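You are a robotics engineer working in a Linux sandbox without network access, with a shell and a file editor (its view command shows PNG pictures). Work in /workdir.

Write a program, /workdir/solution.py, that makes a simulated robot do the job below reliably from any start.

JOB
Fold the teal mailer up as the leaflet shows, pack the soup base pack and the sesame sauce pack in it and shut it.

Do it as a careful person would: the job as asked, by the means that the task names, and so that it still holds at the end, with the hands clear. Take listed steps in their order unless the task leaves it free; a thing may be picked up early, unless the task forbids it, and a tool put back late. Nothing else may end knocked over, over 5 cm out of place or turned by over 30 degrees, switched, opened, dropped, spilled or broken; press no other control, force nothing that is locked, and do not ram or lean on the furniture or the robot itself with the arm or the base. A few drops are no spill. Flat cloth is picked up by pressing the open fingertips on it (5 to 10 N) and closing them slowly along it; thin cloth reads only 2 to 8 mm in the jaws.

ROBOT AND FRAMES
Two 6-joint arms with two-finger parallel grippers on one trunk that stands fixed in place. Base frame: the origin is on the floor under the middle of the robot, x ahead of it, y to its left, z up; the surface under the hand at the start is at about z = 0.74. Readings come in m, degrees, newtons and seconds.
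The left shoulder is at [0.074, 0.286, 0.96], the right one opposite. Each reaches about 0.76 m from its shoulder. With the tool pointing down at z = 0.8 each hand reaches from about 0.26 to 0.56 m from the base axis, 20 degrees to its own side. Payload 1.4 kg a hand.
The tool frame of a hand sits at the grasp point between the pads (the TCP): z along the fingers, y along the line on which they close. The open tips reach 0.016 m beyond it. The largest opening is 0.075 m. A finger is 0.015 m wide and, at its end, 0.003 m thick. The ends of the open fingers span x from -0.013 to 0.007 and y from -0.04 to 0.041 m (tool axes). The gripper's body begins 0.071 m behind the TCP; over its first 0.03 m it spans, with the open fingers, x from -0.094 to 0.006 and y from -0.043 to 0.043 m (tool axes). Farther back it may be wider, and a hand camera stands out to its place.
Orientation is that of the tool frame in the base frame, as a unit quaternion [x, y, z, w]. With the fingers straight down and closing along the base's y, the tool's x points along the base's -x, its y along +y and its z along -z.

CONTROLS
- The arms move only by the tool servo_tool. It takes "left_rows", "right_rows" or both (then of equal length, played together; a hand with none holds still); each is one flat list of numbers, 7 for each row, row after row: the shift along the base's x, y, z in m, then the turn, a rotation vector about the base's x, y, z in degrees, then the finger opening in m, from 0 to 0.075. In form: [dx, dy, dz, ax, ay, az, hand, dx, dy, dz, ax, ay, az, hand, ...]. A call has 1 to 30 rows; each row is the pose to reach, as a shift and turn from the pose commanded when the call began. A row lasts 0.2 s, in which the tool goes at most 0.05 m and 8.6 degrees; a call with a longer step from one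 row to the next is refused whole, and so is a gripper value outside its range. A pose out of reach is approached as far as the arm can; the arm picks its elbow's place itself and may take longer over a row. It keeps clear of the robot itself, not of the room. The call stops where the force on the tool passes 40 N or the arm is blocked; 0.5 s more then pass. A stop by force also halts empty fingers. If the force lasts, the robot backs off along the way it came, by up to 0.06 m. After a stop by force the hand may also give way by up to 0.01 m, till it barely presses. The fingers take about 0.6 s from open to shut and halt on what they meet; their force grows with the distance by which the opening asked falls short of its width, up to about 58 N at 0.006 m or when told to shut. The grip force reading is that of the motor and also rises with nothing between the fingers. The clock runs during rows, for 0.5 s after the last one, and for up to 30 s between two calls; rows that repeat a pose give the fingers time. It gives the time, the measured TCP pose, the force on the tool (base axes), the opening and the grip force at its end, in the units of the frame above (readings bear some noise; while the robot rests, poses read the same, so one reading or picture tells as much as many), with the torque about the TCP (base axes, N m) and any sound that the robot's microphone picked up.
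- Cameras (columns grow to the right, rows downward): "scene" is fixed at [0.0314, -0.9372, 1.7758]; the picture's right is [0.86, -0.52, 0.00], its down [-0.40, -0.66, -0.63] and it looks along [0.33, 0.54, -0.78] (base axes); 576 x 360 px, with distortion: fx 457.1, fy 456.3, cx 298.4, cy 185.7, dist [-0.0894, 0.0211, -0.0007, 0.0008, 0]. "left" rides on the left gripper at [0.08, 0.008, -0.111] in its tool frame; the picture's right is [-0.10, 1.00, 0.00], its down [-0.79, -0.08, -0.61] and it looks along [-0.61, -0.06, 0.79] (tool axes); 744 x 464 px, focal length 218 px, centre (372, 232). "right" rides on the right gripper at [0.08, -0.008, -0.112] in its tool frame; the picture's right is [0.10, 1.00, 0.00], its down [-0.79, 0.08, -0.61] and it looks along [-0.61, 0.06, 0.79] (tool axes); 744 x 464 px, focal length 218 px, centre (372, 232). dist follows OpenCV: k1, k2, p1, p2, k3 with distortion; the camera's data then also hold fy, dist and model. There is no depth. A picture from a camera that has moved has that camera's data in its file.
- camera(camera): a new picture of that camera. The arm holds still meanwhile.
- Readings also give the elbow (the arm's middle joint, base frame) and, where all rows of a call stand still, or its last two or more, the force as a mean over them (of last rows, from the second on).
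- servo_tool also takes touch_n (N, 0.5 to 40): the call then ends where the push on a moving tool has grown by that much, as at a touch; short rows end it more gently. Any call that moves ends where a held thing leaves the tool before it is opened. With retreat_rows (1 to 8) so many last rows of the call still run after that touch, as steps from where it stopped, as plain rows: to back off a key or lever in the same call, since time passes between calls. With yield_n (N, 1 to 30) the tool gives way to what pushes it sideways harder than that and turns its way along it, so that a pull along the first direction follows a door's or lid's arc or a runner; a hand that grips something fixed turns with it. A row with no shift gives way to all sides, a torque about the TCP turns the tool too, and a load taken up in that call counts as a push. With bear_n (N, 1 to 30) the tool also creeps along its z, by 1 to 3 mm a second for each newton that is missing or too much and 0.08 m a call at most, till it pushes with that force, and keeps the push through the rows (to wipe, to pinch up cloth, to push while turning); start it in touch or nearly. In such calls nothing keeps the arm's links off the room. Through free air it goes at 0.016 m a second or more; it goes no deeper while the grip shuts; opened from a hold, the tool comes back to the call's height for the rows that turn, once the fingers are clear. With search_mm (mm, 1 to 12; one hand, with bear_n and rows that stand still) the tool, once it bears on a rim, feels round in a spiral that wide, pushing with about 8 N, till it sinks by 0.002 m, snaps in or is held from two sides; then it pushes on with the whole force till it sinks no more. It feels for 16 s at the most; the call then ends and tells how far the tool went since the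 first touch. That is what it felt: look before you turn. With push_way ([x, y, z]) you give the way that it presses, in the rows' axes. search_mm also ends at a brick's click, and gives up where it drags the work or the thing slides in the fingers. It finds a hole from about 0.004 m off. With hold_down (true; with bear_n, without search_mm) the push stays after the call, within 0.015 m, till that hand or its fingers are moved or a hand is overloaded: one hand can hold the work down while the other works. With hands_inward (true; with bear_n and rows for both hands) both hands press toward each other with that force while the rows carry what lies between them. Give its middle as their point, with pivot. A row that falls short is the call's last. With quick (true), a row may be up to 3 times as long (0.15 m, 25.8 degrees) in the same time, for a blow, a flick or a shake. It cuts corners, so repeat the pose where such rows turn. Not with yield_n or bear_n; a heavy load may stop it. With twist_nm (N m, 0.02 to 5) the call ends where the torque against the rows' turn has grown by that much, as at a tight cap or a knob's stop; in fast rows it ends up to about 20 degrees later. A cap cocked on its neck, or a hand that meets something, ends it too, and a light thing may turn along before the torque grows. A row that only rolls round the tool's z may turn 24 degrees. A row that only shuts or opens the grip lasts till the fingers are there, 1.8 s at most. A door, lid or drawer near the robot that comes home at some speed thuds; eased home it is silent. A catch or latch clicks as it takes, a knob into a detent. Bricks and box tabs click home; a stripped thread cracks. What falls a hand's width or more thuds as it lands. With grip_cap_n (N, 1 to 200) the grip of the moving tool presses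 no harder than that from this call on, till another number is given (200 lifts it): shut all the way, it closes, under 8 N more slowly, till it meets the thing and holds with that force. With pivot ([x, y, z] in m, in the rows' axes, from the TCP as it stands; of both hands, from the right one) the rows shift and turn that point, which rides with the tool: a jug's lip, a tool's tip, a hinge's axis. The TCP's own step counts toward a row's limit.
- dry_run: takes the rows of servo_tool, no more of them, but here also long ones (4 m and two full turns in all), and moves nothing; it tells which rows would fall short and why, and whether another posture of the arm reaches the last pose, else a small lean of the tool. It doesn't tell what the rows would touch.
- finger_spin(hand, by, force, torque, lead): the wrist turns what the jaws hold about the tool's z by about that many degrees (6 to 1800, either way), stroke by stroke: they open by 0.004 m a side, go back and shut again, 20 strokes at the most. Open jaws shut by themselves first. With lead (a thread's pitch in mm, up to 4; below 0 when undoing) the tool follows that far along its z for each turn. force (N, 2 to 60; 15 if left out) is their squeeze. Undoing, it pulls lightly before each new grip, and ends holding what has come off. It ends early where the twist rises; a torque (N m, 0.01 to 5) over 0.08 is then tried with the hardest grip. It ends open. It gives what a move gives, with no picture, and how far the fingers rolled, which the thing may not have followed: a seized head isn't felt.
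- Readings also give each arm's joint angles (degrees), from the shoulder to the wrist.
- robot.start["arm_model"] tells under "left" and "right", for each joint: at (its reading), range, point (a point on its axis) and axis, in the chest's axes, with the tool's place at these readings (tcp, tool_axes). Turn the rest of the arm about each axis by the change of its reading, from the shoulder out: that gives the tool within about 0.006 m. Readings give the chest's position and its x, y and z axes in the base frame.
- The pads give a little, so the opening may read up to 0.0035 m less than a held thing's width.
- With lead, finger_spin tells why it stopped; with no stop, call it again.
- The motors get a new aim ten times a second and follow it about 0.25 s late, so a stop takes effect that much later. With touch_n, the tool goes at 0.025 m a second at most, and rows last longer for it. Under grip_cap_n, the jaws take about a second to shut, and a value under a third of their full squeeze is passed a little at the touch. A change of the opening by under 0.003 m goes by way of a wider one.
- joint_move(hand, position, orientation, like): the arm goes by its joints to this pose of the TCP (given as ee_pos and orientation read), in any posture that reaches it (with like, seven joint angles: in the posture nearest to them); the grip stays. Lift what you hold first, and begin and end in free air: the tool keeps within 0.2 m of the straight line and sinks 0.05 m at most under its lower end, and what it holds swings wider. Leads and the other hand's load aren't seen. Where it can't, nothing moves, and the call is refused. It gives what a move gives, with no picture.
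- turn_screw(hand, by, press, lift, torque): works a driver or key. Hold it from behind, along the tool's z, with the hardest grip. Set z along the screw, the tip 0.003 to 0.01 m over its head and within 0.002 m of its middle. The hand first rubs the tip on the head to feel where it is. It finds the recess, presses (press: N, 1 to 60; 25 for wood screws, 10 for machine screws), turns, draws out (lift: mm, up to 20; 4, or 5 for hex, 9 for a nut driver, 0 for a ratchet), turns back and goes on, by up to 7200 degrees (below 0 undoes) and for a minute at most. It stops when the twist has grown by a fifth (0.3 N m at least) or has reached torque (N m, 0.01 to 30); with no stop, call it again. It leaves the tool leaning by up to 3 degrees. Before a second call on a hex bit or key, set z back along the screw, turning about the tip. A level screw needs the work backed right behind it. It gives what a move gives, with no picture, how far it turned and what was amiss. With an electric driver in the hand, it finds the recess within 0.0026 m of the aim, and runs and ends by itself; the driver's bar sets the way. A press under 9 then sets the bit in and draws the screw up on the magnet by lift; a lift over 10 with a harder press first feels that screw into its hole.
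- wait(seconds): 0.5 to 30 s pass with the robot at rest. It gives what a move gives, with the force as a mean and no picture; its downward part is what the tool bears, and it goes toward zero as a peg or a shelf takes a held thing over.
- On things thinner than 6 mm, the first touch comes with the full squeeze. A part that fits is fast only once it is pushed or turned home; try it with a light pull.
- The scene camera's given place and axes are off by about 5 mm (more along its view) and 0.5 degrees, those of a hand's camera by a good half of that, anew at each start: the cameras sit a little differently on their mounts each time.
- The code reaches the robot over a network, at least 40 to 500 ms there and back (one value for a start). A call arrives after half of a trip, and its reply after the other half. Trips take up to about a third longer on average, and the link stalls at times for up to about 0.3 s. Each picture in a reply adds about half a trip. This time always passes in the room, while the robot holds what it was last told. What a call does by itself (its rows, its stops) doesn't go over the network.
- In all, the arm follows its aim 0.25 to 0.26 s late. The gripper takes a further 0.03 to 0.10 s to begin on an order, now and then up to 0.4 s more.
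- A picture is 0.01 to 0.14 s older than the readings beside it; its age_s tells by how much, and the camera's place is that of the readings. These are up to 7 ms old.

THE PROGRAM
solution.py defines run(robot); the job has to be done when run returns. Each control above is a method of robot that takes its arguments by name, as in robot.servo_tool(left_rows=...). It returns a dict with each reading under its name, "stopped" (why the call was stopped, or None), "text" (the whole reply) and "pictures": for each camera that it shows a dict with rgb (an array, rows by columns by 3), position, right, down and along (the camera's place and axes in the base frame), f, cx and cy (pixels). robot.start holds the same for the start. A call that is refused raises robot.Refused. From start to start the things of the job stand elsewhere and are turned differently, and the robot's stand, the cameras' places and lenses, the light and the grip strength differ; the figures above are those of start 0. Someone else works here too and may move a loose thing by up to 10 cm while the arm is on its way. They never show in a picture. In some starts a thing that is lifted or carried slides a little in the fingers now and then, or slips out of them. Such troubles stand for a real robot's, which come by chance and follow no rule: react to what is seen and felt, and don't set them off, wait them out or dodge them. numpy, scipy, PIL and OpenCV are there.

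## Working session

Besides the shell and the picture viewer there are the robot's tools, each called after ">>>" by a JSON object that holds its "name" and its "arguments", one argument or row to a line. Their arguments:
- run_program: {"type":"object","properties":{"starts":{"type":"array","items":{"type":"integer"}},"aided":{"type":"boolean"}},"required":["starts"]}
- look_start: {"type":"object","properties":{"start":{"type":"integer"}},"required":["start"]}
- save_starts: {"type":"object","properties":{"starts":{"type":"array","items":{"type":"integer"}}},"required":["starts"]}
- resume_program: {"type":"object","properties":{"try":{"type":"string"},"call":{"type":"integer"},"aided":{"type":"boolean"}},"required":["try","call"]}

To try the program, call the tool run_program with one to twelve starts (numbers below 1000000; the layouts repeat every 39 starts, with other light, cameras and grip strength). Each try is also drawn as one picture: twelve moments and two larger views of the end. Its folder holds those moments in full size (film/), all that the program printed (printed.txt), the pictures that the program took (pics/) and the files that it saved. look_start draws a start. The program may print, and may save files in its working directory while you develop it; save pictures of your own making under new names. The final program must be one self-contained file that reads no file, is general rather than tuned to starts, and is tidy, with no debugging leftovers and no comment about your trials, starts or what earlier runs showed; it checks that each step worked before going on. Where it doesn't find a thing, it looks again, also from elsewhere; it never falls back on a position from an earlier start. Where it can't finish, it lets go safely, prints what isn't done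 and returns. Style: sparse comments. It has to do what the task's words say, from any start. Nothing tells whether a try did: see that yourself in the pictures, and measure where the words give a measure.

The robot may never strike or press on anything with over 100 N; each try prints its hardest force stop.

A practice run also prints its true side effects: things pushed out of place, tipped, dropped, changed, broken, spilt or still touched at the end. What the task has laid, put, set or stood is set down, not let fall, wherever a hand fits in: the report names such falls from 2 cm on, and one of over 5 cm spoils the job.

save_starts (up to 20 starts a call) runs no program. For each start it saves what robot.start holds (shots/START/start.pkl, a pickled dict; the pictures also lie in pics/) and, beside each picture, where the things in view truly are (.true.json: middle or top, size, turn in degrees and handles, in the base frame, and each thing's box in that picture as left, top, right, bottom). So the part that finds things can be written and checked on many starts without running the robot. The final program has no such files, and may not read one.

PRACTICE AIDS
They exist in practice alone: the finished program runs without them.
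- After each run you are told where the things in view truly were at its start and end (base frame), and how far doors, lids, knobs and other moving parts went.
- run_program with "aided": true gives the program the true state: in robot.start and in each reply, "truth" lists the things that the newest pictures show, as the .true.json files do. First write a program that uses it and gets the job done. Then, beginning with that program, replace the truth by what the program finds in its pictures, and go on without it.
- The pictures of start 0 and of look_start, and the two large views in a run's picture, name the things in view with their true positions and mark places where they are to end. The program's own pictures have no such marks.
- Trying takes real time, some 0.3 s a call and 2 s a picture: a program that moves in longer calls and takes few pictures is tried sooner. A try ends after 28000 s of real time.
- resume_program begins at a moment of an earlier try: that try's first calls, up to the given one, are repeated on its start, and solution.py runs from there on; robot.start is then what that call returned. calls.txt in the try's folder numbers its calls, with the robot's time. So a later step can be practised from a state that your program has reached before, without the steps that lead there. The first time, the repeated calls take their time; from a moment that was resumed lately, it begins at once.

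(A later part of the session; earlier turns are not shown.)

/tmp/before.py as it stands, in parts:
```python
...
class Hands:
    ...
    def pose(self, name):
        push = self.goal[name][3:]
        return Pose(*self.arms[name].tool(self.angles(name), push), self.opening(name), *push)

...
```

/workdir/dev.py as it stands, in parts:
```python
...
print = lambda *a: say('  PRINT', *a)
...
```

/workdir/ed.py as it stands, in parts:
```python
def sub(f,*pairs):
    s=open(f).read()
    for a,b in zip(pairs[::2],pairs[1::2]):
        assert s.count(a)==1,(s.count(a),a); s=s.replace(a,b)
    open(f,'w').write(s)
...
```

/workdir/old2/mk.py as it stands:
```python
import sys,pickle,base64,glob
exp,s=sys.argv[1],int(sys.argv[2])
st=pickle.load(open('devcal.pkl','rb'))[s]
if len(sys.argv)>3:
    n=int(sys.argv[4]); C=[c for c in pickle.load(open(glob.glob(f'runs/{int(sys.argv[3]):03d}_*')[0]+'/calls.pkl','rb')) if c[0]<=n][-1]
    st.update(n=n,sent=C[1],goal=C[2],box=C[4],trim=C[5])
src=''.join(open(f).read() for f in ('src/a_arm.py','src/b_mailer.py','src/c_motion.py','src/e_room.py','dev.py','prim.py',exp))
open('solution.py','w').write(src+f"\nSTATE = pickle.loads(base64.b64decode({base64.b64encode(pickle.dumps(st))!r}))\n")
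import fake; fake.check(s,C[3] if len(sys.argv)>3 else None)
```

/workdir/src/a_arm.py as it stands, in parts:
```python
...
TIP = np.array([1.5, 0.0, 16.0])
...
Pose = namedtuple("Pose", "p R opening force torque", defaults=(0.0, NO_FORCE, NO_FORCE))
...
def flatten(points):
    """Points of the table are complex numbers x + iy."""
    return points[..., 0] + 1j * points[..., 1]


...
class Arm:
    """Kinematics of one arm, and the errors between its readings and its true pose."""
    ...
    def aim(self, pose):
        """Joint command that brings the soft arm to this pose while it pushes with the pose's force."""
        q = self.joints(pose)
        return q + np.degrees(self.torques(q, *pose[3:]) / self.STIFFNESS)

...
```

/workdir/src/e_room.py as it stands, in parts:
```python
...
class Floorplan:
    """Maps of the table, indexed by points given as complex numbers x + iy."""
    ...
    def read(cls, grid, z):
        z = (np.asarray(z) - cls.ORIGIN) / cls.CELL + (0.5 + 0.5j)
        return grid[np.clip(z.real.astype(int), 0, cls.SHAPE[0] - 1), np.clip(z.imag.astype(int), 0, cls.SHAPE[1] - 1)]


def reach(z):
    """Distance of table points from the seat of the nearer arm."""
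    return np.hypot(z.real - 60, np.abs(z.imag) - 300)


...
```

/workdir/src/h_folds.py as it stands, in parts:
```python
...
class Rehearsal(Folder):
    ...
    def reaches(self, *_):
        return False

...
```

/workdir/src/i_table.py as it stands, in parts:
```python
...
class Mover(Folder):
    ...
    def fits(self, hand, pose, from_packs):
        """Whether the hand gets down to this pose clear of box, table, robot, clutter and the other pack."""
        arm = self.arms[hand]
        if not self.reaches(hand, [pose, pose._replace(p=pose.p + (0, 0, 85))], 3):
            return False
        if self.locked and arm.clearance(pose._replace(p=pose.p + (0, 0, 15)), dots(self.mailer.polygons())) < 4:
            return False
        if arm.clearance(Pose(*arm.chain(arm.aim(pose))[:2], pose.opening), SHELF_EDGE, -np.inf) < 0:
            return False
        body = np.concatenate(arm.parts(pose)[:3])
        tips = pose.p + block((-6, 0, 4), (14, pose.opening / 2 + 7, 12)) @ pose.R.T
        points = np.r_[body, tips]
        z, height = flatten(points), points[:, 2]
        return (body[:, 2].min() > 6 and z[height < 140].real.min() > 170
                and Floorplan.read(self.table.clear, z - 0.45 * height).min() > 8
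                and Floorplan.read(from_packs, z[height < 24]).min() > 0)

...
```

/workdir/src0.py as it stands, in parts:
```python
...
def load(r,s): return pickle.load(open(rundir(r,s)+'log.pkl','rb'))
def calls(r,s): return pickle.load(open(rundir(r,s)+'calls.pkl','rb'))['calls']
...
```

```bash
cd /workdir && python3 - <<'E'
from src0 import *
import os,re
rows=[]
for d in sorted(glob.glob('runs/0[78]*')):
    if not os.path.exists(d+'/calls.pkl'): continue
    r,s=int(d[5:8]),int(d.split('start')[1].split('_')[0])
    try: C=pickle.load(open(d+'/calls.pkl','rb'))['calls']
    except Exception as e: continue
    for a,c in zip(C,C[1:]):
        if c['at'][0].startswith('shove:') and a['at'][0].startswith('shove:'):
            h=c['hands'][0]; G,P,A,AG=Pose(*c['goal'][h]),Pose(*c['pose'][h]),Pose(*a['pose'][h]),Pose(*a['goal'][h]); F=np.array(c['reply'][h+'_wrist_force'])
            if np.linalg.norm(G.force[:2])>0 and np.linalg.norm(AG.force[:2])==0:
                tip=lambda P:P.p+P.R@TIP; seat=flatten(Arm(h).seat)
                way=flatten(tip(G)-tip(AG)); out=flatten(tip(G)+tip(AG))/2-seat
                rows.append((np.angle(way/out,deg=True),abs(flatten(tip(AG))-seat),abs(flatten(tip(P))-seat),abs(flatten(tip(G))-seat),abs(way),np.linalg.norm((tip(P)-tip(G))[:2]),F[2],a['reply'][h+'_wrist_force'][2],tip(A)[2],tip(P)[2],r,s,c['n']))
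rows=np.array(rows); o=rows[abs(rows[:,0])<50]
print('ang d0 dnow dgoal len miss Fz Fz0 z0 z1'); o=o[np.argsort(-o[:,3])]; print(o[:34].round(0))
print(np.percentile(o[34:,5],[50,90,100]), np.percentile(rows[abs(rows[:,0])>=50,5],[50,90,100]))
print('z0',np.percentile(rows[:,8],[1,10,50,90,99]),'z1',np.percentile(rows[:,9],[1,10,50,90,99]))
E
cat src/e_room.py
```

```text
ang d0 dnow dgoal len miss Fz Fz0 z0 z1
[[-13. 451. 586. 589. 141.   4.   4.   4.   0.   2.  76.  43.  97.]
 [-13. 450. 499. 588. 141.  91.  24.   4.   1.  -1.  83. 238. 134.]
 [ -6. 416. 477. 557. 142.  81.  19.   3.   0.  -0.  83. 238. 146.]
 [-29. 471. 501. 552.  92.  56.  12.   4.   1.   1.  79. 126. 166.]
 [-40. 433. 500. 541. 141.  49.  14.   4.   1.   1.  73.  17. 125.]
 [-39. 432. 484. 540. 141.  68.  14.   5.   1.   1.  75.  56. 170.]
 [-23. 406. 460. 536. 141.  81.  17.   5.   1.   0.  73.   9. 116.]
 [-22. 400. 442. 531. 141.  95.  15.   4.   0.   0.  79. 126. 157.]
 [-45. 465. 508. 530.  92.  27.   6.   4.   1.   0.  75.  47. 125.]
 [-49. 436. 506. 528. 142.  30.   7.   2.   1.   1.  79. 120. 217.]
 [-49. 448. 495. 508.  92.  16.   3.   4.   2.   1.  73.   9. 132.]
 [ 31. 429. 461. 508.  92.  51.  11.   2.   0.  -0.  83. 253. 211.]
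 [ 47. 443. 473. 506.  92.  42.  10.   3.   1.   1.  75.  42. 151.]
 [-43. 462. 490. 503.  57.  14.   2.   3.   1.   2.  77.  95. 169.]
 [  4. 348. 419. 489. 142.  70.  14.   6.   1.  -0.  73.  17. 149.]
 [ 20. 353. 494. 485. 142.   8.  -0.   2.   1.   3.  76.  40. 111.]
 [  8. 345. 469. 485. 142.  17.   3.   4.   1.   1.  77.  95. 205.]
 [  7. 344. 434. 484. 142.  50.   6.   4.  -1.  -1.  75.  53. 139.]
 [  4. 337. 409. 478. 142.  69.  14.   5.   1.  -0.  75.  56. 210.]
 [ -0. 337. 486. 478. 142.   7.  -1.   2.   0.   1.  77.  95. 151.]
 [ 12. 340. 374. 478. 142. 105.  18.   4.   2.   1.  73.   6. 135.]
 [-16. 388. 485. 477.  92.   9.   0.   3.  -1.  -1.  79. 131. 167.]
 [ 27. 425. 453. 476.  57.  25.   3.   5.   1.   2.  72.  19. 145.]
 [ 18. 341. 462. 476. 141.  15.   1.   3.   0.  -0.  77.  73. 148.]
 [ 26. 393. 480. 476.  92.   5.   0.   3.   1.   1.  75.  60.  96.]
 [ 26. 393. 483. 475.  92.   8.  -1.   2.   1.   2.  73.  21.  96.]
 [ 26. 392. 479. 475.  92.   5.   2.   3.   1.   2.  79. 138. 130.]
 [ 25. 415. 428. 466.  57.  41.   8.   5.  -0.   0.  73.  19. 155.]
 [ 22. 335. 475. 466. 142.   9.   1.   4.   1.   1.  77.  71. 160.]
 [-39. 353. 463. 463. 142.   0.   1.   2.   1.   1.  83. 212. 174.]
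 [  8. 322. 397. 463. 142.  65.  11.   5.   1.   1.  79. 150. 167.]
 [ -9. 428. 469. 462.  34.   8.   1.   4.   1.   1.  75.  56. 226.]
 [ -6. 368. 457. 459.  92.   3.   2.   4.  -1.   0.  75.  74. 125.]
 [ 27. 330. 466. 455. 142.  10.  -1.   3.   0.   1.  83. 235. 140.]]
[11.36 35.85 57.66] [ 4.73  9.18 30.6 ]
z0 [-0.77 -0.02  0.63  1.61  2.9 ] z1 [-0.51  0.18  0.95  1.94  4.08]


def hull(z):
    return flatten(cv2.convexHull(np.c_[z.real, z.imag].astype(np.float32))[:, 0]) if len(z) else z


class Floorplan:
    """Maps of the table, indexed by points given as complex numbers x + iy."""

    CELL, ORIGIN, SHAPE = 5.0, complex(0, -800), (200, 280)

    def __init__(self, views, mailer):
        """Colours count from the table's own, next to the blank. Clutter is what is white or red."""
        cells, blank = self.cells(), self.cover(map(flatten, mailer.polygons()))
        layers = np.array([view.from_above(cv2.merge([view.light, view.red, view.blue, view.free]), cells)
                           for view in views])
        colour = np.ma.median(np.ma.masked_where(np.repeat(layers[..., 3:] < 0.9, 3, -1), layers[..., :3]), axis=0)
        colour -= np.ma.median(colour[np.abs(self.distance(blank) - 30) < 15], axis=0)
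        light, red, blue = np.moveaxis(colour.filled(0), -1, 0)
        white = (light > 0.55 * np.percentile(light, 98)) & (blue - red < 0.1) & (blue > -0.25)
        white = cv2.morphologyEx(white.astype(np.uint8), cv2.MORPH_OPEN, np.ones((3, 3)))
        clutter = self.cover([hull(cells[self.largest(white, 11)])]) | (red > 0.5)
        tint = np.ma.masked_where(colour.mask[..., 0] | (self.distance(blank) < 12), np.clip(blue - red, 0, 0.5))
        self.on_table, self.clear = self.within_edges(tint), self.distance(clutter)

    @classmethod
    def within_edges(cls, tint):
        """Distance from the table's near and left edges, the two lines along which the floor's blue tint begins."""
        cells, (dx, dy) = cls.cells(), np.gradient(tint)
        slope = np.ma.filled(dx + 1j * dy, 0) * (cells.real < 650)

        def edge(inward):
            depth = (cells / spin(inward)).real
            steps, bounds = np.histogram(depth, 400, (-1000, 1000), weights=-(slope / spin(inward)).real)
            steps = np.convolve(steps, (1, 2, 1), "same")
            return steps.max(), depth - bounds[steps.argmax()] - cls.CELL / 2

        angle = max(np.arange(-12, 12.1, 0.5), key=lambda angle: edge(angle)[0] + edge(angle - 90)[0])
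        return np.minimum(edge(angle)[1], edge(angle - 90)[1])

    @staticmethod
    def largest(mask, gap=5):
        """The largest patch of the mask, with small gaps closed."""
        mask = cv2.morphologyEx(mask.astype(np.uint8), cv2.MORPH_CLOSE, np.ones((gap, gap)))
        labels = cv2.connectedComponents(cv2.morphologyEx(mask, cv2.MORPH_OPEN, np.ones((3, 3))))[1]
        return labels == 1 + np.bincount(labels.ravel(), minlength=2)[1:].argmax()

    @classmethod
    def cells(cls):
        i, j = np.indices(cls.SHAPE)
        return cls.ORIGIN + cls.CELL * (i + 1j * j)

    @classmethod
    def distance(cls, mask):
        return cls.CELL * np.minimum(cv2.distanceTransform((~mask).astype(np.uint8), cv2.DIST_L2, 5), 1000)

    @classmethod
    def cover(cls, polygons):
        mask = np.zeros(cls.SHAPE, np.uint8)
        for polygon in filter(len, polygons):
            z = (np.asarray(polygon) - cls.ORIGIN) / cls.CELL
            cv2.fillPoly(mask, [np.c_[z.imag, z.real].round().astype(np.int32)], 1)
        return mask > 0

    @classmethod
    def read(cls, grid, z):
        z = (np.asarray(z) - cls.ORIGIN) / cls.CELL + (0.5 + 0.5j)
        return grid[np.clip(z.real.astype(int), 0, cls.SHAPE[0] - 1), np.clip(z.imag.astype(int), 0, cls.SHAPE[1] - 1)]


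def reach(z):
    """Distance of table points from the seat of the nearer arm."""
    return np.hypot(z.real - 60, np.abs(z.imag) - 300)


class Shoves:
    """Plans how a fingertip on the table slides the flat blank about by pushing square against its edges."""

    HUB, GYRATION, FINGER, RUN_UP = 45j, 135.0, 5.0, 17.0
    RIGHT_EDGES = ((192 + 47j, 1j), (192 - 47j, -1j), (209.7 + 34j, 1), (209.7 - 30j, 1), (24 - 109.7j, -1j),
                   (75 - 109.7j, -1j), (5 + 261.5j, 1j), (38 + 261.5j, 1j), (72.4 + 228j, 1), (126.2 + 170j, 1),
                   (131.6 - 78j, 1), (131.6 + 78j, 1))
    RIGHT_HULL = (210 + 46j, 210, 210 - 46j, 170 - 50j, 132 - 92j, 107 - 107j, 40 - 110j, 170 + 50j, 132 + 92j,
                  126 + 153j, 126 + 185j, 70 + 248j, 51 + 262j, 15 + 262j)

    def __init__(self, plan, packs=()):
        edges = [*self.RIGHT_EDGES, *((-np.conj(p), -np.conj(n)) for p, n in self.RIGHT_EDGES)]
        self.moves = [self.slide(p, n, length) for p, n in edges for length in (10, 22, 45, 80, 130)]
        self.hull = np.r_[self.RIGHT_HULL, -np.conj(self.RIGHT_HULL)]
        cells, from_packs = plan.cells(), plan.distance(plan.cover(packs))
        self.room = np.minimum(plan.clear, from_packs) - 12
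        self.room = np.minimum(self.room, cells.real - 130)
        self.footing = plan.on_table - 50
        self.finger_fits = ((plan.on_table > 12) & (plan.clear > 55) & (from_packs > 30) & (cells.real > 225)
                            & (reach(cells) < 590) & (reach(cells) > 190))

    @classmethod
    def slide(cls, point, normal, length):
        """The blank's shift and turn, and the finger's track, in five stages of one push (box frame)."""
        arm = point - cls.HUB
        rate = (np.conj(arm) * -normal).imag / cls.GYRATION ** 2
        turns = np.exp(1j * rate * np.linspace(0, length, 5) / abs(1j * rate * arm - normal))
        shifts = cls.HUB * (1 - turns) - normal * (turns - 1) / (1j * rate)
        return shifts, turns, np.r_[point + cls.RUN_UP * normal, shifts + turns * (point + cls.FINGER * normal)]

    def margin(self, z, e):
        room = Floorplan.read(self.room, z[..., None] + e[..., None] * self.hull).min(-1)
        return np.minimum(room, Floorplan.read(self.footing, z + e * self.HUB))

    @staticmethod
    def error(z, e, goal):
        return np.hypot(np.abs(z - goal[0]) / 14, np.angle(e / goal[1], deg=True) / 5)

    def search(self, start, goal, width=250):
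        """A short list of (place, turn, move) that brings the blank from start to goal, or as near as found."""
        shifts, turns, tracks = map(np.array, zip(*self.moves))
        z, e, routes = np.array([start[0]]), np.array([start[1]]), [[]]
        best = float(self.error(*start, goal)), []
        while best[0] > 0.7 and routes and len(routes[0]) < 16:
            fits = Floorplan.read(self.finger_fits, z[:, None, None] + e[:, None, None] * tracks).all(-1)
            i, k = np.nonzero(fits)
            zs, es = z[i, None] + e[i, None] * shifts[k, 1:], e[i, None] * turns[k, 1:]
            free = self.margin(zs, es).min(-1) >= np.minimum(self.margin(z, e), 0)[i]
            i, k, zs, es = i[free], k[free], zs[free, -1], es[free, -1]
            errors = self.error(zs, es, goal)
            order = np.argsort(errors)
            kind = np.round(zs / 20) + 1000 * np.round(np.angle(es, deg=True) / 8)
            keep = order[np.sort(np.unique(kind[order], return_index=True)[1])[:width]]
            routes = [routes[i[n]] + [(z[i[n]], e[i[n]], self.moves[k[n]])] for n in keep]
            z, e = zs[keep], es[keep]
            if routes and errors[keep[0]] < best[0] - 0.2:
                best = errors[keep[0]], routes[0]
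        return best[1]


def find_blank(views):
    """The pose at which the flat blank covers most teal in the views from above, and the share that it covers."""
    teal = np.clip(sum(view.from_above(view.teal, Floorplan.cells()) for view in views), -1, 1)
    best = Mailer(), 0.0
    for yaw in range(-180, 180, 5):
        shape = np.zeros((121, 121), np.float32)
        for polygon in Mailer(yaw=yaw).polygons():
            cv2.fillPoly(shape, [(polygon[:, 1::-1] / Floorplan.CELL + 60.5).astype(np.int32)], 1)
        pattern = 1.5 * shape - 0.5 * cv2.dilate(shape, np.ones((11, 11)))
        match = cv2.filter2D(teal, -1, pattern / shape.sum(), borderType=cv2.BORDER_CONSTANT)
        if match.max() > best[1]:
            place = Floorplan.cells().flat[match.argmax()]
            best = Mailer(x=place.real, y=place.imag, yaw=yaw), match.max()
    return best


PACK_SIZE = vec(90, 52, 17)
PACK_IS_YELLOW = {"soup base pack": True, "sesame sauce pack": False}
Pack = namedtuple("Pack", "place yaw")


def corners(pack):
    return pack.place + spin(pack.yaw) * flatten(PACK_SIZE[:2] / 2 * [(1, 1), (-1, 1), (-1, -1), (1, -1)])


def pack_pixels(view, name):
    """Both packs are less blue than the table and the mailer; the yellow one is the redder."""
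    blue, free = (view.from_above(image, Floorplan.cells()[50:120, 50:176]) for image in (view.blue, view.free))
    table = np.median(np.r_[blue[free > 0.9], np.full(200, 0.05)])
    coloured = (view.blue < table - 0.13) & (0.32 * view.red + 0.68 * view.blue < -0.2)
    return (coloured & ((view.red > 1.3 * view.blue - 0.1) == PACK_IS_YELLOW[name])) * view.free


def pack_end(view, name, start, way):
    """How far the pack extends from a table point in a direction."""
    along = np.arange(110)
    return along[view.from_above(pack_pixels(view, name), start + way * along, 12) > 0.5].max(initial=0)


def find_pack(views, name, base=0.0):
    """Where the pack lies (None if unseen), and whether a near view shows all of it lying flat at this height."""
    masks, cells = [pack_pixels(view, name) for view in views], Floorplan.cells()
    votes = cv2.blur(sum(view.from_above(mask, cells, base + 10) for view, mask in zip(views, masks)), (11, 11))
    if votes.max() < 0.2:
        return None, False
    rough = cells.flat[votes.argmax()]
    patch = rough + flatten(np.moveaxis(np.indices((180, 180)), 0, -1) - 90)
    best = Pack(rough, 0.0), 99.0
    for view, mask in zip(views, masks):
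        # Cast onto the level of its top, and onto that down to which its sides show, the pack is what both share.
        shared = True
        for z in np.linspace(PACK_SIZE[2], 0, 3):
            outline = np.argwhere(Floorplan.largest(view.from_above(mask, patch, base + z) > 0.5).T)
            if len(outline) < 500 or view.p[2] > 700:
                break
            shared &= cv2.fillConvexPoly(np.zeros(patch.shape, np.uint8), cv2.convexHull(outline), 1) > 0
            middle, (a, b), yaw = cv2.minAreaRect(np.argwhere(shared))
            misfit = np.abs(vec(max(a, b), min(a, b)) + 1 - PACK_SIZE[:2]).max()
            if misfit < best[1]:
                best = Pack(patch[0, 0] + complex(*middle), yaw + 90 * (b > a)), misfit
    return best[0], best[1] < 9
```

```bash
cd /workdir && cat ed.py; cat dry.py; cat fake.py | head -120; cat src/f_eyes.py
```

```text
def sub(f,*pairs):
    s=open(f).read()
    for a,b in zip(pairs[::2],pairs[1::2]):
        assert s.count(a)==1,(s.count(a),a); s=s.replace(a,b)
    open(f,'w').write(s)
def cut(f,a,b,new):
    s=open(f).read(); i=s.index(a); j=s.index(b,i+1) if b else len(s); open(f,'w').write(s[:i]+new+s[j:])
"""Kinematic dry run with perfect vision, with an audit of transit moves."""
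from src0 import *
import os
old=open('old2/dev.py').read(); exec(old[old.index('def cloud'):old.index('def audit')]+old[old.index('def balls'):old.index('def mark')]+old[old.index('def panel_gap'):])
from scipy.spatial.distance import cdist
class R0:
    class Refused(Exception): pass
    start=start(0)
class Dry(Job):
    audit=True
    def __init__(s): Job.__init__(s,R0); s.low={}; s.rows_=0; s.ncalls=0
    def send(s,batch,options):
        f=sys._getframe(1); chain=[]
        while f and len(chain)<2:
            if f.f_code.co_name not in ('move','go','grip','carry'): chain.append(f.f_code.co_name)
            f=f.f_back
        n=len(next(iter(batch.values()))); s.rows_+=n; s.ncalls+=1; s.heard='click'
        key=s.undone[:14]+':'+'<'.join(chain)
        def low(k,v,lim):
            if v<lim: L=s.low.setdefault(key,{}); L[k]=min(L.get(k,999),round(v))
        for i in range(n):
            for h in batch: s.sent[h],s.goal[h]=batch[h][i]
            if not s.audit: continue
            K={h:balls(s.arms[h],s.arms[h].solve(*s.goal[h][:2]),s.goal[h].opening) for h in SIDE}; B,o=s.mailer.frame()
            for h in batch:
                X,r=K[h]; low(h[0]+'slack',s.arms[h].slack(s.arms[h].aim(s.goal[h])),1); low(h[0]+'x',(X[:,0]-r)[X[:,2]-r<135].min(initial=999),178)
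                if chain[0] in ('enter','park','survey','pack_in','pick') and s.mailer['front']:
                    for k,v in panel_gap((X-o)@B,s.mailer,PANELS,r).items(): low(h[0]+':'+k,v,14)
            (X,r),(Y,t)=K.values(); low('gap',(cdist(X,Y)-r[:,None]-t).min(),16)
        return True
    def settle(s,h): pass
    def anchor(s,h): pass
    def miss(s,h): return np.zeros(3)
    def wait(s,t): pass
    def opening(s,h): return {'seat_tab':8,'carry':52}.get(sys._getframe(1).f_code.co_name,2)
    def view(s,h): return None
    def calibrate(s): s.rounds.append(0)
    def back_off(s): raise
def simulate(b,first=1,last=None):
    b.tracker.fit=lambda v,m,r,wide:(m,1)
    def find_pack(views,name,base=0):
        L=sys._getframe(1).f_locals
        if base: return Pack(b.mailer.place()[0],0),name not in b.packs or abs(b.packs[name].place-b.mailer.place()[0])<1
        return L.get('expected') or L.get('place') or raked[name],True
    raked={}; ev=[]; sys.modules["src0"].find_pack=find_pack; sys.modules["src0"].pack_end=lambda *a:45
    for n in 'pick put_down rake shove'.split():
        def w(*a,n=n):
            if n=='rake': p=b.packs[a[0]]; raked[a[0]]=p._replace(place=p.place-90*spin(b.bearing('left' if p.place.imag>0 else 'right',p.place)))
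            ev.append({'pick':lambda:f' {a[1].hand[0]}{a[1].tilt}','put_down':lambda:f'>{a[1].place:.0f}','rake':lambda:' RAKE','shove':lambda:'.'}[n]()); return getattr(Job,n)(b,*a)
        setattr(b,n,w)
    def bp(fold,ideal):
        R=Rehearsal(b,fold,ideal); p=Rehearsal.better_place(R,b.mailer.place()); m=lambda p:R.margins(np.array([p[0]]),np.array([p[1]]))[0]
        if 'bring' not in b.undone or not p or not ev[-1]=='.': ev.append(f' [{m(b.mailer.place()):.0f}'+(f'>{m(p):.0f}@{p[0]:.0f},{p[1]:.0f}]' if p else ']'))
        return p
    b.better_place=bp; b.park(*SIDE); b.low={}
    try:
        for st in b.steps()[first:last]: st()
    except Failed as e: ev.append(f' FAILED {b.undone} {e}')
    return ''.join(ev)
def setup(s):
    b=Dry(); b.rounds=[0]; T=truth(s%39); new=[d for d in sorted(glob.glob('runs/*')) if int(d[5:8])>=72 and int(d.split('start')[1])%39==s and os.path.exists(d+'/log.txt') and 'calib' in open(d+'/log.txt').read()[:22]]
    if new:
        D=pickle.load(open(new[-1]+'/log.pkl','rb')); k=D['looks'][0]['pics'][-1]+1; L=D['log'][k:k+5]; views=list(map(view_of,L)); b.mailer=Mailer(D['looks'][0]['fit'])
        for h in SIDE: b.arms[h].errors=L[0][5][h]
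    else:
        d=f'runs/070_start{s}/'; L=pickle.load(open(d+'log.pkl','rb')); C=pickle.load(open(d+'cal.pkl','rb')); b.mailer=Mailer(C['mailer'])
        for h in SIDE: b.arms[h].errors=C['errors'][h]
        views=[mkview(b.arms,l[1],l[2],l[3]) for l in L[-5:]]
    b.table=Floorplan(views,b.mailer)
    b.packs={n:Pack(complex(*T[n]['centre'][:2])*1000,T[n]['yaw']) for n in PACK_IS_YELLOW}
    return b
if __name__=='__main__':
  for s in map(int,sys.argv[2:]):
    b=setup(s); t=time.time(); print(s,simulate(b,1,int(sys.argv[1])),b.ncalls,b.rows_,round(time.time()-t))
    for k,v in b.low.items(): print('   ',k,*[f'{a}={c}' for a,c in v.items()])
import pickle,os,glob,numpy as np,runpy
from scipy.spatial.transform import Rotation as Ro
def check(s,first=None):
    os.makedirs('/tmp/fk',exist_ok=True); os.chdir('/tmp/fk')
    if os.path.exists('log.txt'): os.remove('log.txt')
    G=runpy.run_path('/workdir/solution.py')
    S=pickle.load(open(f'/workdir/shots/{s}/start.pkl','rb'))
    class Fake:
        fake=True
        class Refused(Exception): pass
        def __init__(f):
            f.start=dict(S); f.start.update(first or {}); f.start['text']=''; f.start['stopped']=None; f.r=dict(f.start); f.cmd={}
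            for h in ('left','right'):
                f.cmd[h]=G['STATE']['sent'][h] if 'sent' in G['STATE'] else (1000*np.array(f.r[h+'_ee_pos'])-G['TABLE'],Ro.from_quat(f.r[h+'_orientation']).as_matrix())
        def servo_tool(f,**k):
            f.r=dict(f.r)
            for h in ('left','right'):
                if h+'_rows' not in k: continue
                w=np.array(k[h+'_rows']).reshape(-1,7); p,R=f.cmd[h]
                Rs=Ro.from_rotvec(np.r_[[[0,0,0]],w[:,3:6]],degrees=True)
                assert np.degrees((Rs[1:]*Rs[:-1].inv()).magnitude()).max()<8.6 and np.linalg.norm(np.diff(np.r_[[[0,0,0]],w[:,:3]],axis=0),axis=1).max()<0.05,'step too long'
                p,R=p+1000*w[-1,:3],Rs[-1].as_matrix()@R; f.cmd[h]=p,R
                f.r.update({h+'_ee_pos':(p+G['TABLE'])/1000,h+'_orientation':Ro.from_matrix(R).as_quat(),h+'_opening':w[-1,6],h+'_joint angles':np.insert(G['Arm'](h).solve(p,R),2,0)})
            return f.r
        def wait(f,**k): return f.r
        def camera(f,camera): return {'pictures':{camera:S['pictures'][camera]},'truth':f.r.get('truth')}
    G['run'](Fake())
    t=open('log.txt').read() if os.path.exists('log.txt') else ''
    os.chdir('/workdir')
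    print(''.join(l+'\n' for l in t.split('\n') if l.startswith('~')),end='')
    print(t[t.index('EXC'):] if 'EXC' in t else 'fake ok')


class Eyes(Hands):
    """Takes pictures, calibrates the arms on the flat blank and keeps track of the mailer."""

    # Where both hands look at the mailer from: ahead of it, to its side, height, lean and pitch.
    LOOKOUTS = ((-20, 190, 150, 50, 0), (-50, 125, 225, 22, 8), (-80, 180, 110, 60, 25), (30, 160, 200, 35, 0))

    def __init__(self, robot):
        super().__init__(robot)
        self.tracker, self.mailer = Tracker(), Mailer()
        self.rounds, self.views, self.random = [], [], np.random.default_rng(0)

    def view(self, name):
        self.come_to_rest()
        picture = self.robot.camera(camera=name)["pictures"][name]
        if name in SIDE:
            pose = self.arms[name].camera(self.angles(name), self.goal[name][3:])
        else:
            pose = 1000 * vec(*picture["position"]) - TABLE, vec(*(picture[k] for k in ("right", "down", "along"))).T
        return View(picture, pose, [part for hand, arm in self.arms.items()
                                    for part in arm.parts(self.pose(hand))[hand == name:]])

    def obstacles(self):
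        return np.concatenate([SHELF_EDGE, *(dots(mailer.polygons()) for mailer in self.mailer.stances())])

    def route(self, name, end):
        """The shortest of some ways to a pose on which the hand keeps clear of everything."""
        arm, start, obstacles = self.arms[name], Pose(*self.goal[name][:3]), self.obstacles()
        ends = [(pose, arm.clearance(pose, obstacles) - 3) for pose in (start, end)]

        def margin(pose):
            need = min(22, *(room + stride(pose, near, 5, 2) for near, room in ends))
            return min(arm.clearance(pose, obstacles) - need, 3 * arm.slack(arm.solve(pose.p, pose.R)) + 9)

        def detours(pose):
            shifts = vec((0, 0, 70), (0, 80, 30), (-70, 30, 30), (0, 40, 130), (0, 170, 50), (-90, 120, 50))
            return [[]] + [[pose._replace(p=pose.p + shift * (1, SIDE[name], 1))] for shift in shifts]

        ways = sorted((first + second + [end] for first, second in product(detours(start), detours(end))),
                      key=lambda way: sum(stride(a, b, 45, 8) for a, b in zip([start] + way, way)))
        return next((way for least, way in product((0, -10, -25), ways)
                     if all(margin(pose) > least for pose in self.plan({name: way}, 35, 14)[name])), [end])

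    def enter(self, poses):
        """Takes hands to new poses through free air."""
        self.trim.update(dict.fromkeys(poses, np.zeros(3)))
        far = [name for name, pose in poses.items() if stride(self.goal[name], pose, 50, 20) > 1]
        self.move({name: self.route(name, pose) for name, pose in poses.items()}, 42, 7.8, rest=1)
        for name in far:
            self.anchor(name)

    def parked(self, name, aside=0.0):
        s = SIDE[name]
        return tip_at(self.arms[name].seat + rot("z", s * aside) @ (230, 90 * s, -30),
                      rot("z", s * (aside - 50)) @ DOWN, WIDE)

    def park(self, *names):
        self.enter({name: self.parked(name) for name in names})

    def approach(self, name, pose):
        """Takes one hand to a pose, and the other out of its way."""
        aside = np.interp(-SIDE[name] * pose.p[1], (90, 190), (0, 38))
        self.enter({name: pose, OTHER[name]: self.parked(OTHER[name], aside)})

    def survey(self, shift=0.0):
        """Views of the whole table."""
        views = []
        for x, y, z, tilt in ((280, 230, 220, -5), (330, 150, 250, 20)):
            self.enter({name: tip_at((x, y * s - 60 + shift, z), rot("y", -tilt) @ DOWN, WIDE)
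                        for name, s in SIDE.items()})
            views += [self.view(name) for name in SIDE]
        self.park(*SIDE)
        return views + [self.view("scene")]

    def look(self, ranges, pairs=2):
        """Finds the mailer's pose and its folds. Those in ranges may have changed by much."""
        x, y = np.clip((self.mailer["x"], self.mailer["y"]), (340, -100), (420, 50))
        views = []
        for ahead, out, height, lean, pitch in self.LOOKOUTS:
            with suppress(Failed):
                self.enter({name: tip_at((max(x + ahead, 300), y + s * out, height),
                                         rot("y", -pitch) @ rot("x", -s * lean) @ DOWN, WIDE)
                            for name, s in SIDE.items()})
            views += [self.view(name) for name in SIDE]
            if len(views) >= 2 * pairs:
                fit, agreement = self.tracker.fit(views, self.mailer, ranges, wide=len(views) > 2 * pairs)
                if agreement > 0.6:
                    break
        if agreement < 0.45:
            raise Failed("the mailer is not to be made out")
        self.mailer, self.views = fit, views

    def viewpoints(self, name, count):
        """Poses with very different wrist angles from which the hand's camera sees the blank."""
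        arm, random, (B, origin) = self.arms[name], self.random, self.mailer.frame()
        middle, far = origin + B @ (0, 45, 0), np.concatenate(self.mailer.polygons())[:, 0].max()
        poses, angles = [], []
        for _ in range(1500):
            tilt, lean, roll, distance = random.uniform((-30, -50, -105, 230), (60, 50, 105, 350))
            R = rot("z", heading(middle - arm.seat)) @ rot("y", -tilt) @ rot("x", lean) @ rot("z", roll) @ DOWN
            p = middle - R @ (distance * vec(-sin(17), 0, cos(17)) + arm.mount[0]) + random.uniform(-35, 35, 3)
            q = arm.solve(p, R)
            if arm.slack(q) > 12:
                body = np.concatenate(arm.parts(Pose(p, R, WIDE))[:5])
                if body[:, 2].min() > 65 and 185 < body[:, 0].min() and body[:, 0].max() < far:
                    poses.append(Pose(p, R, WIDE))
                    angles.append(q * (1, 1, 1, 1, 1, 0.6))
        gaps, chosen = np.full(len(poses), np.inf), []
        for _ in range(min(count, len(poses))):
            chosen.append(gaps.argmax())
            gaps = np.minimum(gaps, np.linalg.norm(angles - angles[chosen[-1]], axis=1))
        return [poses[k] for k in sorted(chosen, key=lambda k: angles[k][5])]

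    def sight_blank(self, name):
        """The pose of the hand's camera in the box frame, or None if the picture does not show it well."""
        view = self.view(name)
        guess = self.tracker.climb([view], self.mailer, 24)
        spreads = dict(x=30, y=30, z=20, yaw=8, pitch=5, roll=5)
        fit, agreement = self.tracker.refine([view], guess, spreads, (20, 14, 9, 6, 4, 2.5, 2.5), shading=0)
        B, origin = fit.frame()
        return (B.T @ (view.p - origin), B.T @ view.R) if agreement > 0.55 else None

    def adjust(self, rounds):
        """Fits the arms' errors and the blank's pose in each round. Returns the errors and each sighting's misfit."""
        size = 2 * len(Arm.SPREAD)

        def errors(x):
            return dict(zip(SIDE, x[:size].reshape(2, -1) * Arm.SPREAD))

        def misfits(x):
            rows = []
            for (blank, sightings), shift in zip(rounds, x[size:].reshape(-1, 3) * (30, 30, 5)):
                B, origin = blank.plus(("x", "y", "yaw"), shift).frame()
                for name, q, (seen_p, seen_R) in sightings:
                    p, R = self.arms[name].camera(q, errors=errors(x)[name])
                    rows.append(np.r_[p - origin - B @ seen_p + 150 * (R - B @ seen_R)[:, 2],
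                                      4 * rotvec(R @ (B @ seen_R).T)])
            return np.array(rows)

        start = np.r_[np.ravel([arm.errors / Arm.SPREAD for arm in self.arms.values()]), np.zeros(3 * len(rounds))]
        x = least_squares(lambda x: np.r_[misfits(x).ravel() / 0.6, x], start, max_nfev=3, x_scale=100).x
        return errors(x), np.linalg.norm(misfits(x), axis=1)

    def calibrate(self, count=10):
        sightings = []
        for name in SIDE:
            for pose in self.viewpoints(name, count):
                try:
                    self.approach(name, pose)
                except Failed:
                    continue
                seen = self.sight_blank(name)
                if seen:
                    sightings.append((name, self.angles(name), seen))
            self.park(name)
        for _ in range(4):
            if min([name for name, *_ in sightings].count(name) for name in SIDE) < count / 2:
                break
            rounds = self.rounds + [(self.mailer, sightings)]
            errors, misfits = self.adjust(rounds)
            misfits = misfits[-len(sightings):]
            if misfits.max() < 3.5:
                self.rounds = rounds
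                for name, arm in self.arms.items():
                    arm.errors = errors[name]
                return
            del sightings[misfits.argmax()]
        raise Failed("the sightings of the blank do not agree")
```

```bash
cd /workdir && cp -r src /tmp/src_083 && (time (seq 0 38 | xargs -P 8 -n 5 python3 dry.py 3 2>&1 | grep -v '^   ' | sort -n > o1.txt)) 2>&1 | grep real; python3 - <<'E'
from ed import *
sub('src/e_room.py','''            fits = Floorplan.read(self.finger_fits, z[:, None, None] + e[:, None, None] * tracks).all(-1)
            i, k = np.nonzero(fits)
''','''            fingers = z[:, None, None] + e[:, None, None] * tracks
            digs_in = reach(fingers[..., -1]) - reach(fingers[..., 0]) > 95
            i, k = np.nonzero(Floorplan.read(self.finger_fits, fingers).all(-1) & ~digs_in)
''')
sub('src/i_table.py','''        arm = self.arms[hand]
        if not self.reaches(hand, [pose, pose._replace(p=pose.p + (0, 0, 85))], 3):
            return False
''','''        arm = self.arms[hand]
        stretched = arm.aim(pose)[2] < 33
        if stretched or not self.reaches(hand, [pose, pose._replace(p=pose.p + (0, 0, 85))], 3):
            return False
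''')
E
seq 0 38 | xargs -P 8 -n 5 python3 dry.py 3 2>&1 | grep -v '^   ' | sort -n > o2.txt; diff <(sed -E 's/ [0-9]+$//' o1.txt) <(sed -E 's/ [0-9]+$//' o2.txt); nproc
```

```text
real	1m49.489s
1,10c1,10
< 0  r8>430-585j r8>315-650j [-143>10@375-62j,-134].... [12] 49 413
< 1  r30>395-510j r42>515-470j [-90>10@385-22j,-134]... [9] 42 345
< 2  r42>420-450j l-22>435+0j r8>320-535j [-61>11@375-22j,-134]... [9] 52 393
< 3  l8>380+0j r8>420-460j l30>380+0j r8>315-540j [-353>11@375-22j,-134]....... [11] 85 706
< 4  r8>420-450j r30>355-555j [-154>11@375-22j,-134].... [10] 48 406
< 5  r42>415-455j l30>375+5j r8>370-565j [-118>9@385-32j,-134]... [12] 51 400
< 6  r8>430-500j l8>380+0j r8>520-405j [-91>7@355-72j,-140]..... [7] 63 499
< 7  r8>410-475j l8>380+5j r8>330-575j [-117>10@375-22j,-134]... [7] 51 385
< 8  l8>290+125j r8>420-440j l8>290+125j r8>285-485j [-76>9@375-22j,-134]... [3] 62 447
< 9  r8>420-450j l8>390+20j r8>295-515j [-197>9@375-22j,-131]..... [10] 63 519
---
> 0  r8>430-585j r8>315-650j [-143>10@375-62j,-134].... [5] 49 407
> 1  r30>395-510j r42>515-470j [-90>10@385-22j,-134].... [8] 48 404
> 2  r42>420-450j l-22>435+0j r8>320-535j [-61>11@375-22j,-134]... [6] 52 392
> 3  l8>380+0j r8>420-460j l30>380+0j r8>315-540j [-353>11@375-22j,-134]........ [10] 91 747
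> 4  r8>420-450j r30>355-555j [-154>11@375-22j,-134].... [8] 48 418
> 5  r42>415-455j l30>375+5j r8>370-565j [-118>9@385-32j,-134].... [16] 57 460
> 6  r8>430-500j l8>380+0j r8>520-405j [-91>7@355-72j,-140]..... [7] 63 478
> 7  r8>410-475j l8>380+5j r8>330-575j [-117>10@375-22j,-134].... [9] 57 442
> 8  l8>290+125j r8>420-440j l8>290+125j r8>285-485j [-76>9@375-22j,-134]... [4] 62 445
> 9  r8>420-450j l8>390+20j r8>295-515j [-197>9@375-22j,-131]..... [3] 63 514
12c12
< 11  r-22>430-515j l20>380+0j r8>295-515j [-70>10@375-22j,-134].... [10] 57 434
---
> 11  r-22>430-515j l20>380+0j r8>295-515j [-70>10@375-22j,-134].... [9] 57 439
16c16
< 15  l8>380+0j r8>420-480j RAKE l20>380+0j r8>345-570j [-212>11@375-22j,-134]..... [8] 80 635
---
> 15  l8>380+0j r8>420-480j RAKE l20>380+0j r8>345-570j [-212>11@375-22j,-134]...... [10] 86 696
18c18
< 17  r30>420-450j l8>380+0j r8>535-395j [-177>6@345-72j,-143]...... [4] 70 581
---
> 17  r30>420-450j l8>380+0j r8>535-395j [-177>6@345-72j,-143]...... [5] 70 568
21c21
< 20  r8>420-450j r42>375-565j [-297>11@375-22j,-134]..... [11] 54 467
---
> 20  r8>420-450j r42>375-565j [-297>11@375-22j,-134]..... [9] 54 469
26,31c26,31
< 25  l8>380+0j r8>420-475j r30>280-505j [-110>9@365-42j,-137].... [8] 58 442
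< 26  r-22>420-450j l8>380+30j r8>285-485j [-65>8@365-42j,-140]... [6] 52 401
< 27  r8>405-600j r42>320-690j [-132>9@375-62j,-131].... [13] 49 397
< 28  r30>420-470j l30>380+10j r8>315-555j [-74>11@375-22j,-134]... [11] 51 392
< 29  l8>380+0j r8>400-485j l20>380+0j r8>345-585j [-32>9@385-22j,-131]... [5] 61 429
< 30  r8>335-620j l42>380+0j r8>460-605j [-135>9@375-22j,-134].... [11] 59 452
---
> 25  l8>380+0j r8>420-475j r30>280-505j [-110>9@365-42j,-137]..... [8] 64 512
> 26  r-22>420-450j l8>380+30j r8>285-485j [-65>8@365-42j,-140].... [7] 58 451
> 27  r8>405-600j r42>320-690j [-132>9@375-62j,-131]..... [8] 55 478
> 28  r30>420-470j l30>380+10j r8>315-555j [-74>11@375-22j,-134].. [2] 45 327
> 29  l8>380+0j r8>400-485j l20>380+0j r8>345-585j [-32>9@385-22j,-131].... [9] 67 482
> 30  r8>335-620j l42>380+0j r8>460-605j [-135>9@375-22j,-134].... [10] 59 454
33c33
< 32  l8>335+85j r8>420-450j l20>335+85j r8>315-535j [-43>9@375-22j,-131].. [9] 56 384
---
> 32  l8>335+85j r8>420-450j l20>335+85j r8>315-535j [-43>9@375-22j,-131].. [5] 56 379
35,36c35,36
< 34  r8>420-475j r20>355-585j [-59>9@375-22j,-131]... [7] 42 343
< 35  r42>420-450j l8>400-5j r8>290-510j [-35>10@375-22j,-137]... [8] 51 390
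---
> 34  r8>420-475j r20>355-585j [-59>9@375-22j,-131]... [7] 42 339
> 35  r42>420-450j l8>400-5j r8>290-510j [-35>10@375-22j,-137].. [5] 45 319
38c38
< 37  r8>420-465j r30>280-500j [-56>9@365-42j,-137]... [5] 43 358
---
> 37  r8>420-465j r30>280-500j [-56>9@365-42j,-137].... [8] 49 417
2
```

```bash
cd /workdir && cat faults.py; cat mk.py; sed -n 80,140p dev.py; grep -h -E "PRINT|left the tool|thud" runs/0[78]*/log.txt runs/082*/printed.txt | sed -E 's/row [0-9]+/row N/; s/!! [0-9]+//' | cut -c1-130 | sort | uniq -c | sort -rn | head -40; ls runs | cut -c1-3 | uniq -c | tail -14
```

```text
def fault(s): return round(s.robot.start['left_ee_pos'][0] * 1e4) % 7
_miss = Job.miss
def miss(s, name):
    import sys; f = sys._getframe(1)
    if fault(s) in (1, 2, 3) and f.f_code.co_name == 'shut_lid' and s.goal[name].p[2] < 110 and 'B' not in COUNT:
        COUNT['B'] = 1; say('  FAULT lid', _miss(s, name).round()); return vec(0, 0, 20)
    return _miss(s, name)
Dev.miss = miss
"""mk.py [key=value ...] [from=RUN:CALL] [x=file] | final"""
import sys,glob,pickle,zlib,base64
src=''.join(open(f).read() for f in sorted(glob.glob('src/*.py')))
if sys.argv[1:]!=['final']:
    opt=dict(a.split('=') for a in sys.argv[1:]); state='{}'
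    if 'from' in opt:
        r,n=opt.pop('from').split(':'); d=glob.glob(f'runs/{r}*')[0] if '_' not in r else 'runs/'+r.replace('_','_start')
        S=[s for s in pickle.load(open(d+'/calls.pkl','rb'))['snaps'] if pickle.loads(s)['n']==int(n)][0]
        state=f"pickle.loads(zlib.decompress(base64.b64decode({base64.b64encode(zlib.compress(S))!r})))"; print(d,n)
    extra=open(opt.pop('x')).read() if 'x' in opt else ''
    src+=open('dev.py').read()+extra+f"\nOPT = { {k:int(v) for k,v in opt.items()} }\nSTATE = {state}\n"
open('solution.py','w').write(src); exec(compile(src,'solution.py','exec'),{})
            say(s_.robot.n, f"t{s_.robot.last['time']:.0f}", name, *map(fmt, (*a, *k.values())), true_state(s_.robot.truth)[1] or '' if name in ('pick', 'rake', 'bend_tuck') else '', fmt(s_.packs[a[0]]) if name in ('pick', 'rake') else '')
            key = s_.k, name; COUNT[key] = COUNT.get(key, 0) + 1
            if COUNT[key] > dict(shove=20, pick=8, put_down=8, rake=4, back_off=5).get(name, OPT.get('tries', 2)) or s_.robot.last['time'] - T0[0] > OPT.get('limit', 9999): say('QUIT'); raise Quit
        return inner(s_, *a, **k)
    setattr(owner, name, wrapped)
COUNT, T0 = {}, [0]
for _n in 'calibrate pick put_down rake shove drag raise_front crease_front raise_back fold_ears roll_side pack_in bend_tuck bend_wing shut_lid back_off'.split(): _wrap(_n)
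def run(robot):
    robot = Spy(robot)
    try:
        if 'left_ee_pos' not in robot.start: robot.start = robot.wait(seconds=0.5)
        if robot.start['time'] == 0: STATE.clear()
        b = Dev(robot); b.k = 0; T0[0] = robot.start['time']
        if STATE:
            b.__dict__.update(STATE['d']); b.mailer = Mailer(STATE['mailer']); b.rounds = [(Mailer(m), x) for m, x in b.rounds]; b.packs = {n: Pack(*p) for n, p in STATE['packs'].items()}
            for h in SIDE: b.arms[h].errors = STATE['errors'][h]; b.sent[h] = Pose(*STATE['sent'][h]); b.goal[h] = Pose(*STATE['goal'][h])
            if STATE['table']: b.table = Floorplan.__new__(Floorplan); b.table.__dict__.update({n: np.float32(v) for n, v in STATE['table'].items()})
        if 'main' in globals(): main(b)
        for k, step in list(enumerate(b.steps()))[STATE.get('step', 0):OPT.get('stop')]:
            b.k = k; step()
        say('DONE', robot.n, 'time', robot.last['time'], 'cpu %.0f' % _time.process_time())
    except Quit: pass
    except Failed as e: say('FAILED', robot.n, b.undone, e)
    except Exception: say('EXC', *[l.strip()[:170] + '\n' for l in traceback.format_exc().split('\n') if l.strip(' ~^')][-9:])
    finally: pickle.dump(dict(log=LOG, looks=LOOKS), open('log.pkl', 'wb')); pickle.dump(dict(snaps=SNAPS, calls=CALLS), open('calls.pkl', 'wb'))
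     30    ['stopped in row N (right hand): the held thing left the tool; the commanded pose is now the measured one']
     23   PRINT Trying to set the packs aside: the soup base pack is not where it was
     14   PRINT Trying to shut the lid: a flap caught on the rim
     13   PRINT Trying to raise the back wall: the card is not between the fingers
     11   PRINT Trying to raise the back wall: the mailer is not to be made out
      8   PRINT Trying to set the packs aside: the sesame sauce pack is not where it was
      8   PRINT Trying to set the packs aside: a pose was out of reach
      7   PRINT Trying to fold the ears in: the mailer is not to be made out
      6   PRINT Trying to shut the lid: the card is not between the fingers
      6   PRINT Trying to fold the ears in: the left hand cannot reach that far
      5   PRINT Trying to set the packs aside: the soup base pack has been moved
      4   PRINT Trying to set the packs aside: the sesame sauce pack has been moved
      4   PRINT Trying to roll the side walls over: the tab did not click
      4   PRINT Trying to raise the front wall: the card is not between the fingers
      3   PRINT Trying to set the packs aside: the pack is not between the fingers
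      3   PRINT Trying to roll the side walls over: stopped in row N (right hand): the force on the tool passed its limit at 40 N (the rea
      3   PRINT Trying to raise the back wall: a pose was out of reach
      3   PRINT Trying to fold the ears in: a pose was out of reach
      3   PRINT Trying to bring the blank between the arms: stopped in row N (right hand): the force on the tool passed its limit at 40 N 
      3   PRINT Trying to bend the wings: the card is not between the fingers
      2   PRINT Trying to set the packs aside: stopped in row N (right hand): the held thing left the tool; the commanded pose is now the 
      2   PRINT Trying to raise the front wall: a pose was out of reach
      2   PRINT Trying to put the soup base pack in: the soup base pack is not where it was
      2   PRINT Trying to put the soup base pack in: the pack is not between the fingers
      2   PRINT Trying to put the sesame sauce pack in: stopped in row N (right hand): the held thing left the tool; the commanded pose is
      2   PRINT Trying to crease the front wall: the mailer is not to be made out
      2   PRINT Trying to crease the front wall: the card is not between the fingers
      1 Trying to put the sesame sauce pack in: stopped in row N (right hand): the held thing left the tool; the commanded pose is now the
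      1   PRINT Trying to set the packs aside: the sesame sauce pack lies elsewhere
      1   PRINT Trying to set the packs aside: stopped in row N (left hand): the held thing left the tool; the commanded pose is now the m
      1   PRINT Trying to set the packs aside: stopped in row N (left hand): the force on the tool passed its limit at 40 N (the readings 
      1   PRINT Trying to raise the back wall: the right hand cannot reach that far
      1   PRINT Trying to put the soup base pack in: the soup base pack lies elsewhere
      1   PRINT Trying to put the soup base pack in: the soup base pack has been moved
      1   PRINT Trying to put the sesame sauce pack in: the sesame sauce pack has been moved
      1   PRINT Trying to fold the ears in: the card is not between the fingers
      1   PRINT Trying to crease the front wall: a pose was out of reach
      1   PRINT Trying to bring the blank between the arms: stopped in row N (right hand): the arm was blocked (hand on something outside)
      1   PRINT Trying to bring the blank between the arms: stopped in row N (left hand): the force on the tool passed its limit at 40 N (
      1    ['stopped in row N (left hand): the held thing left the tool; the commanded pose is now the measured one']
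      8 070
      2 071
      2 072
     12 073
      1 074
     12 075
     12 076
     12 077
      3 078
     12 079
      1 080
      1 081
     12 082
     12 083
```

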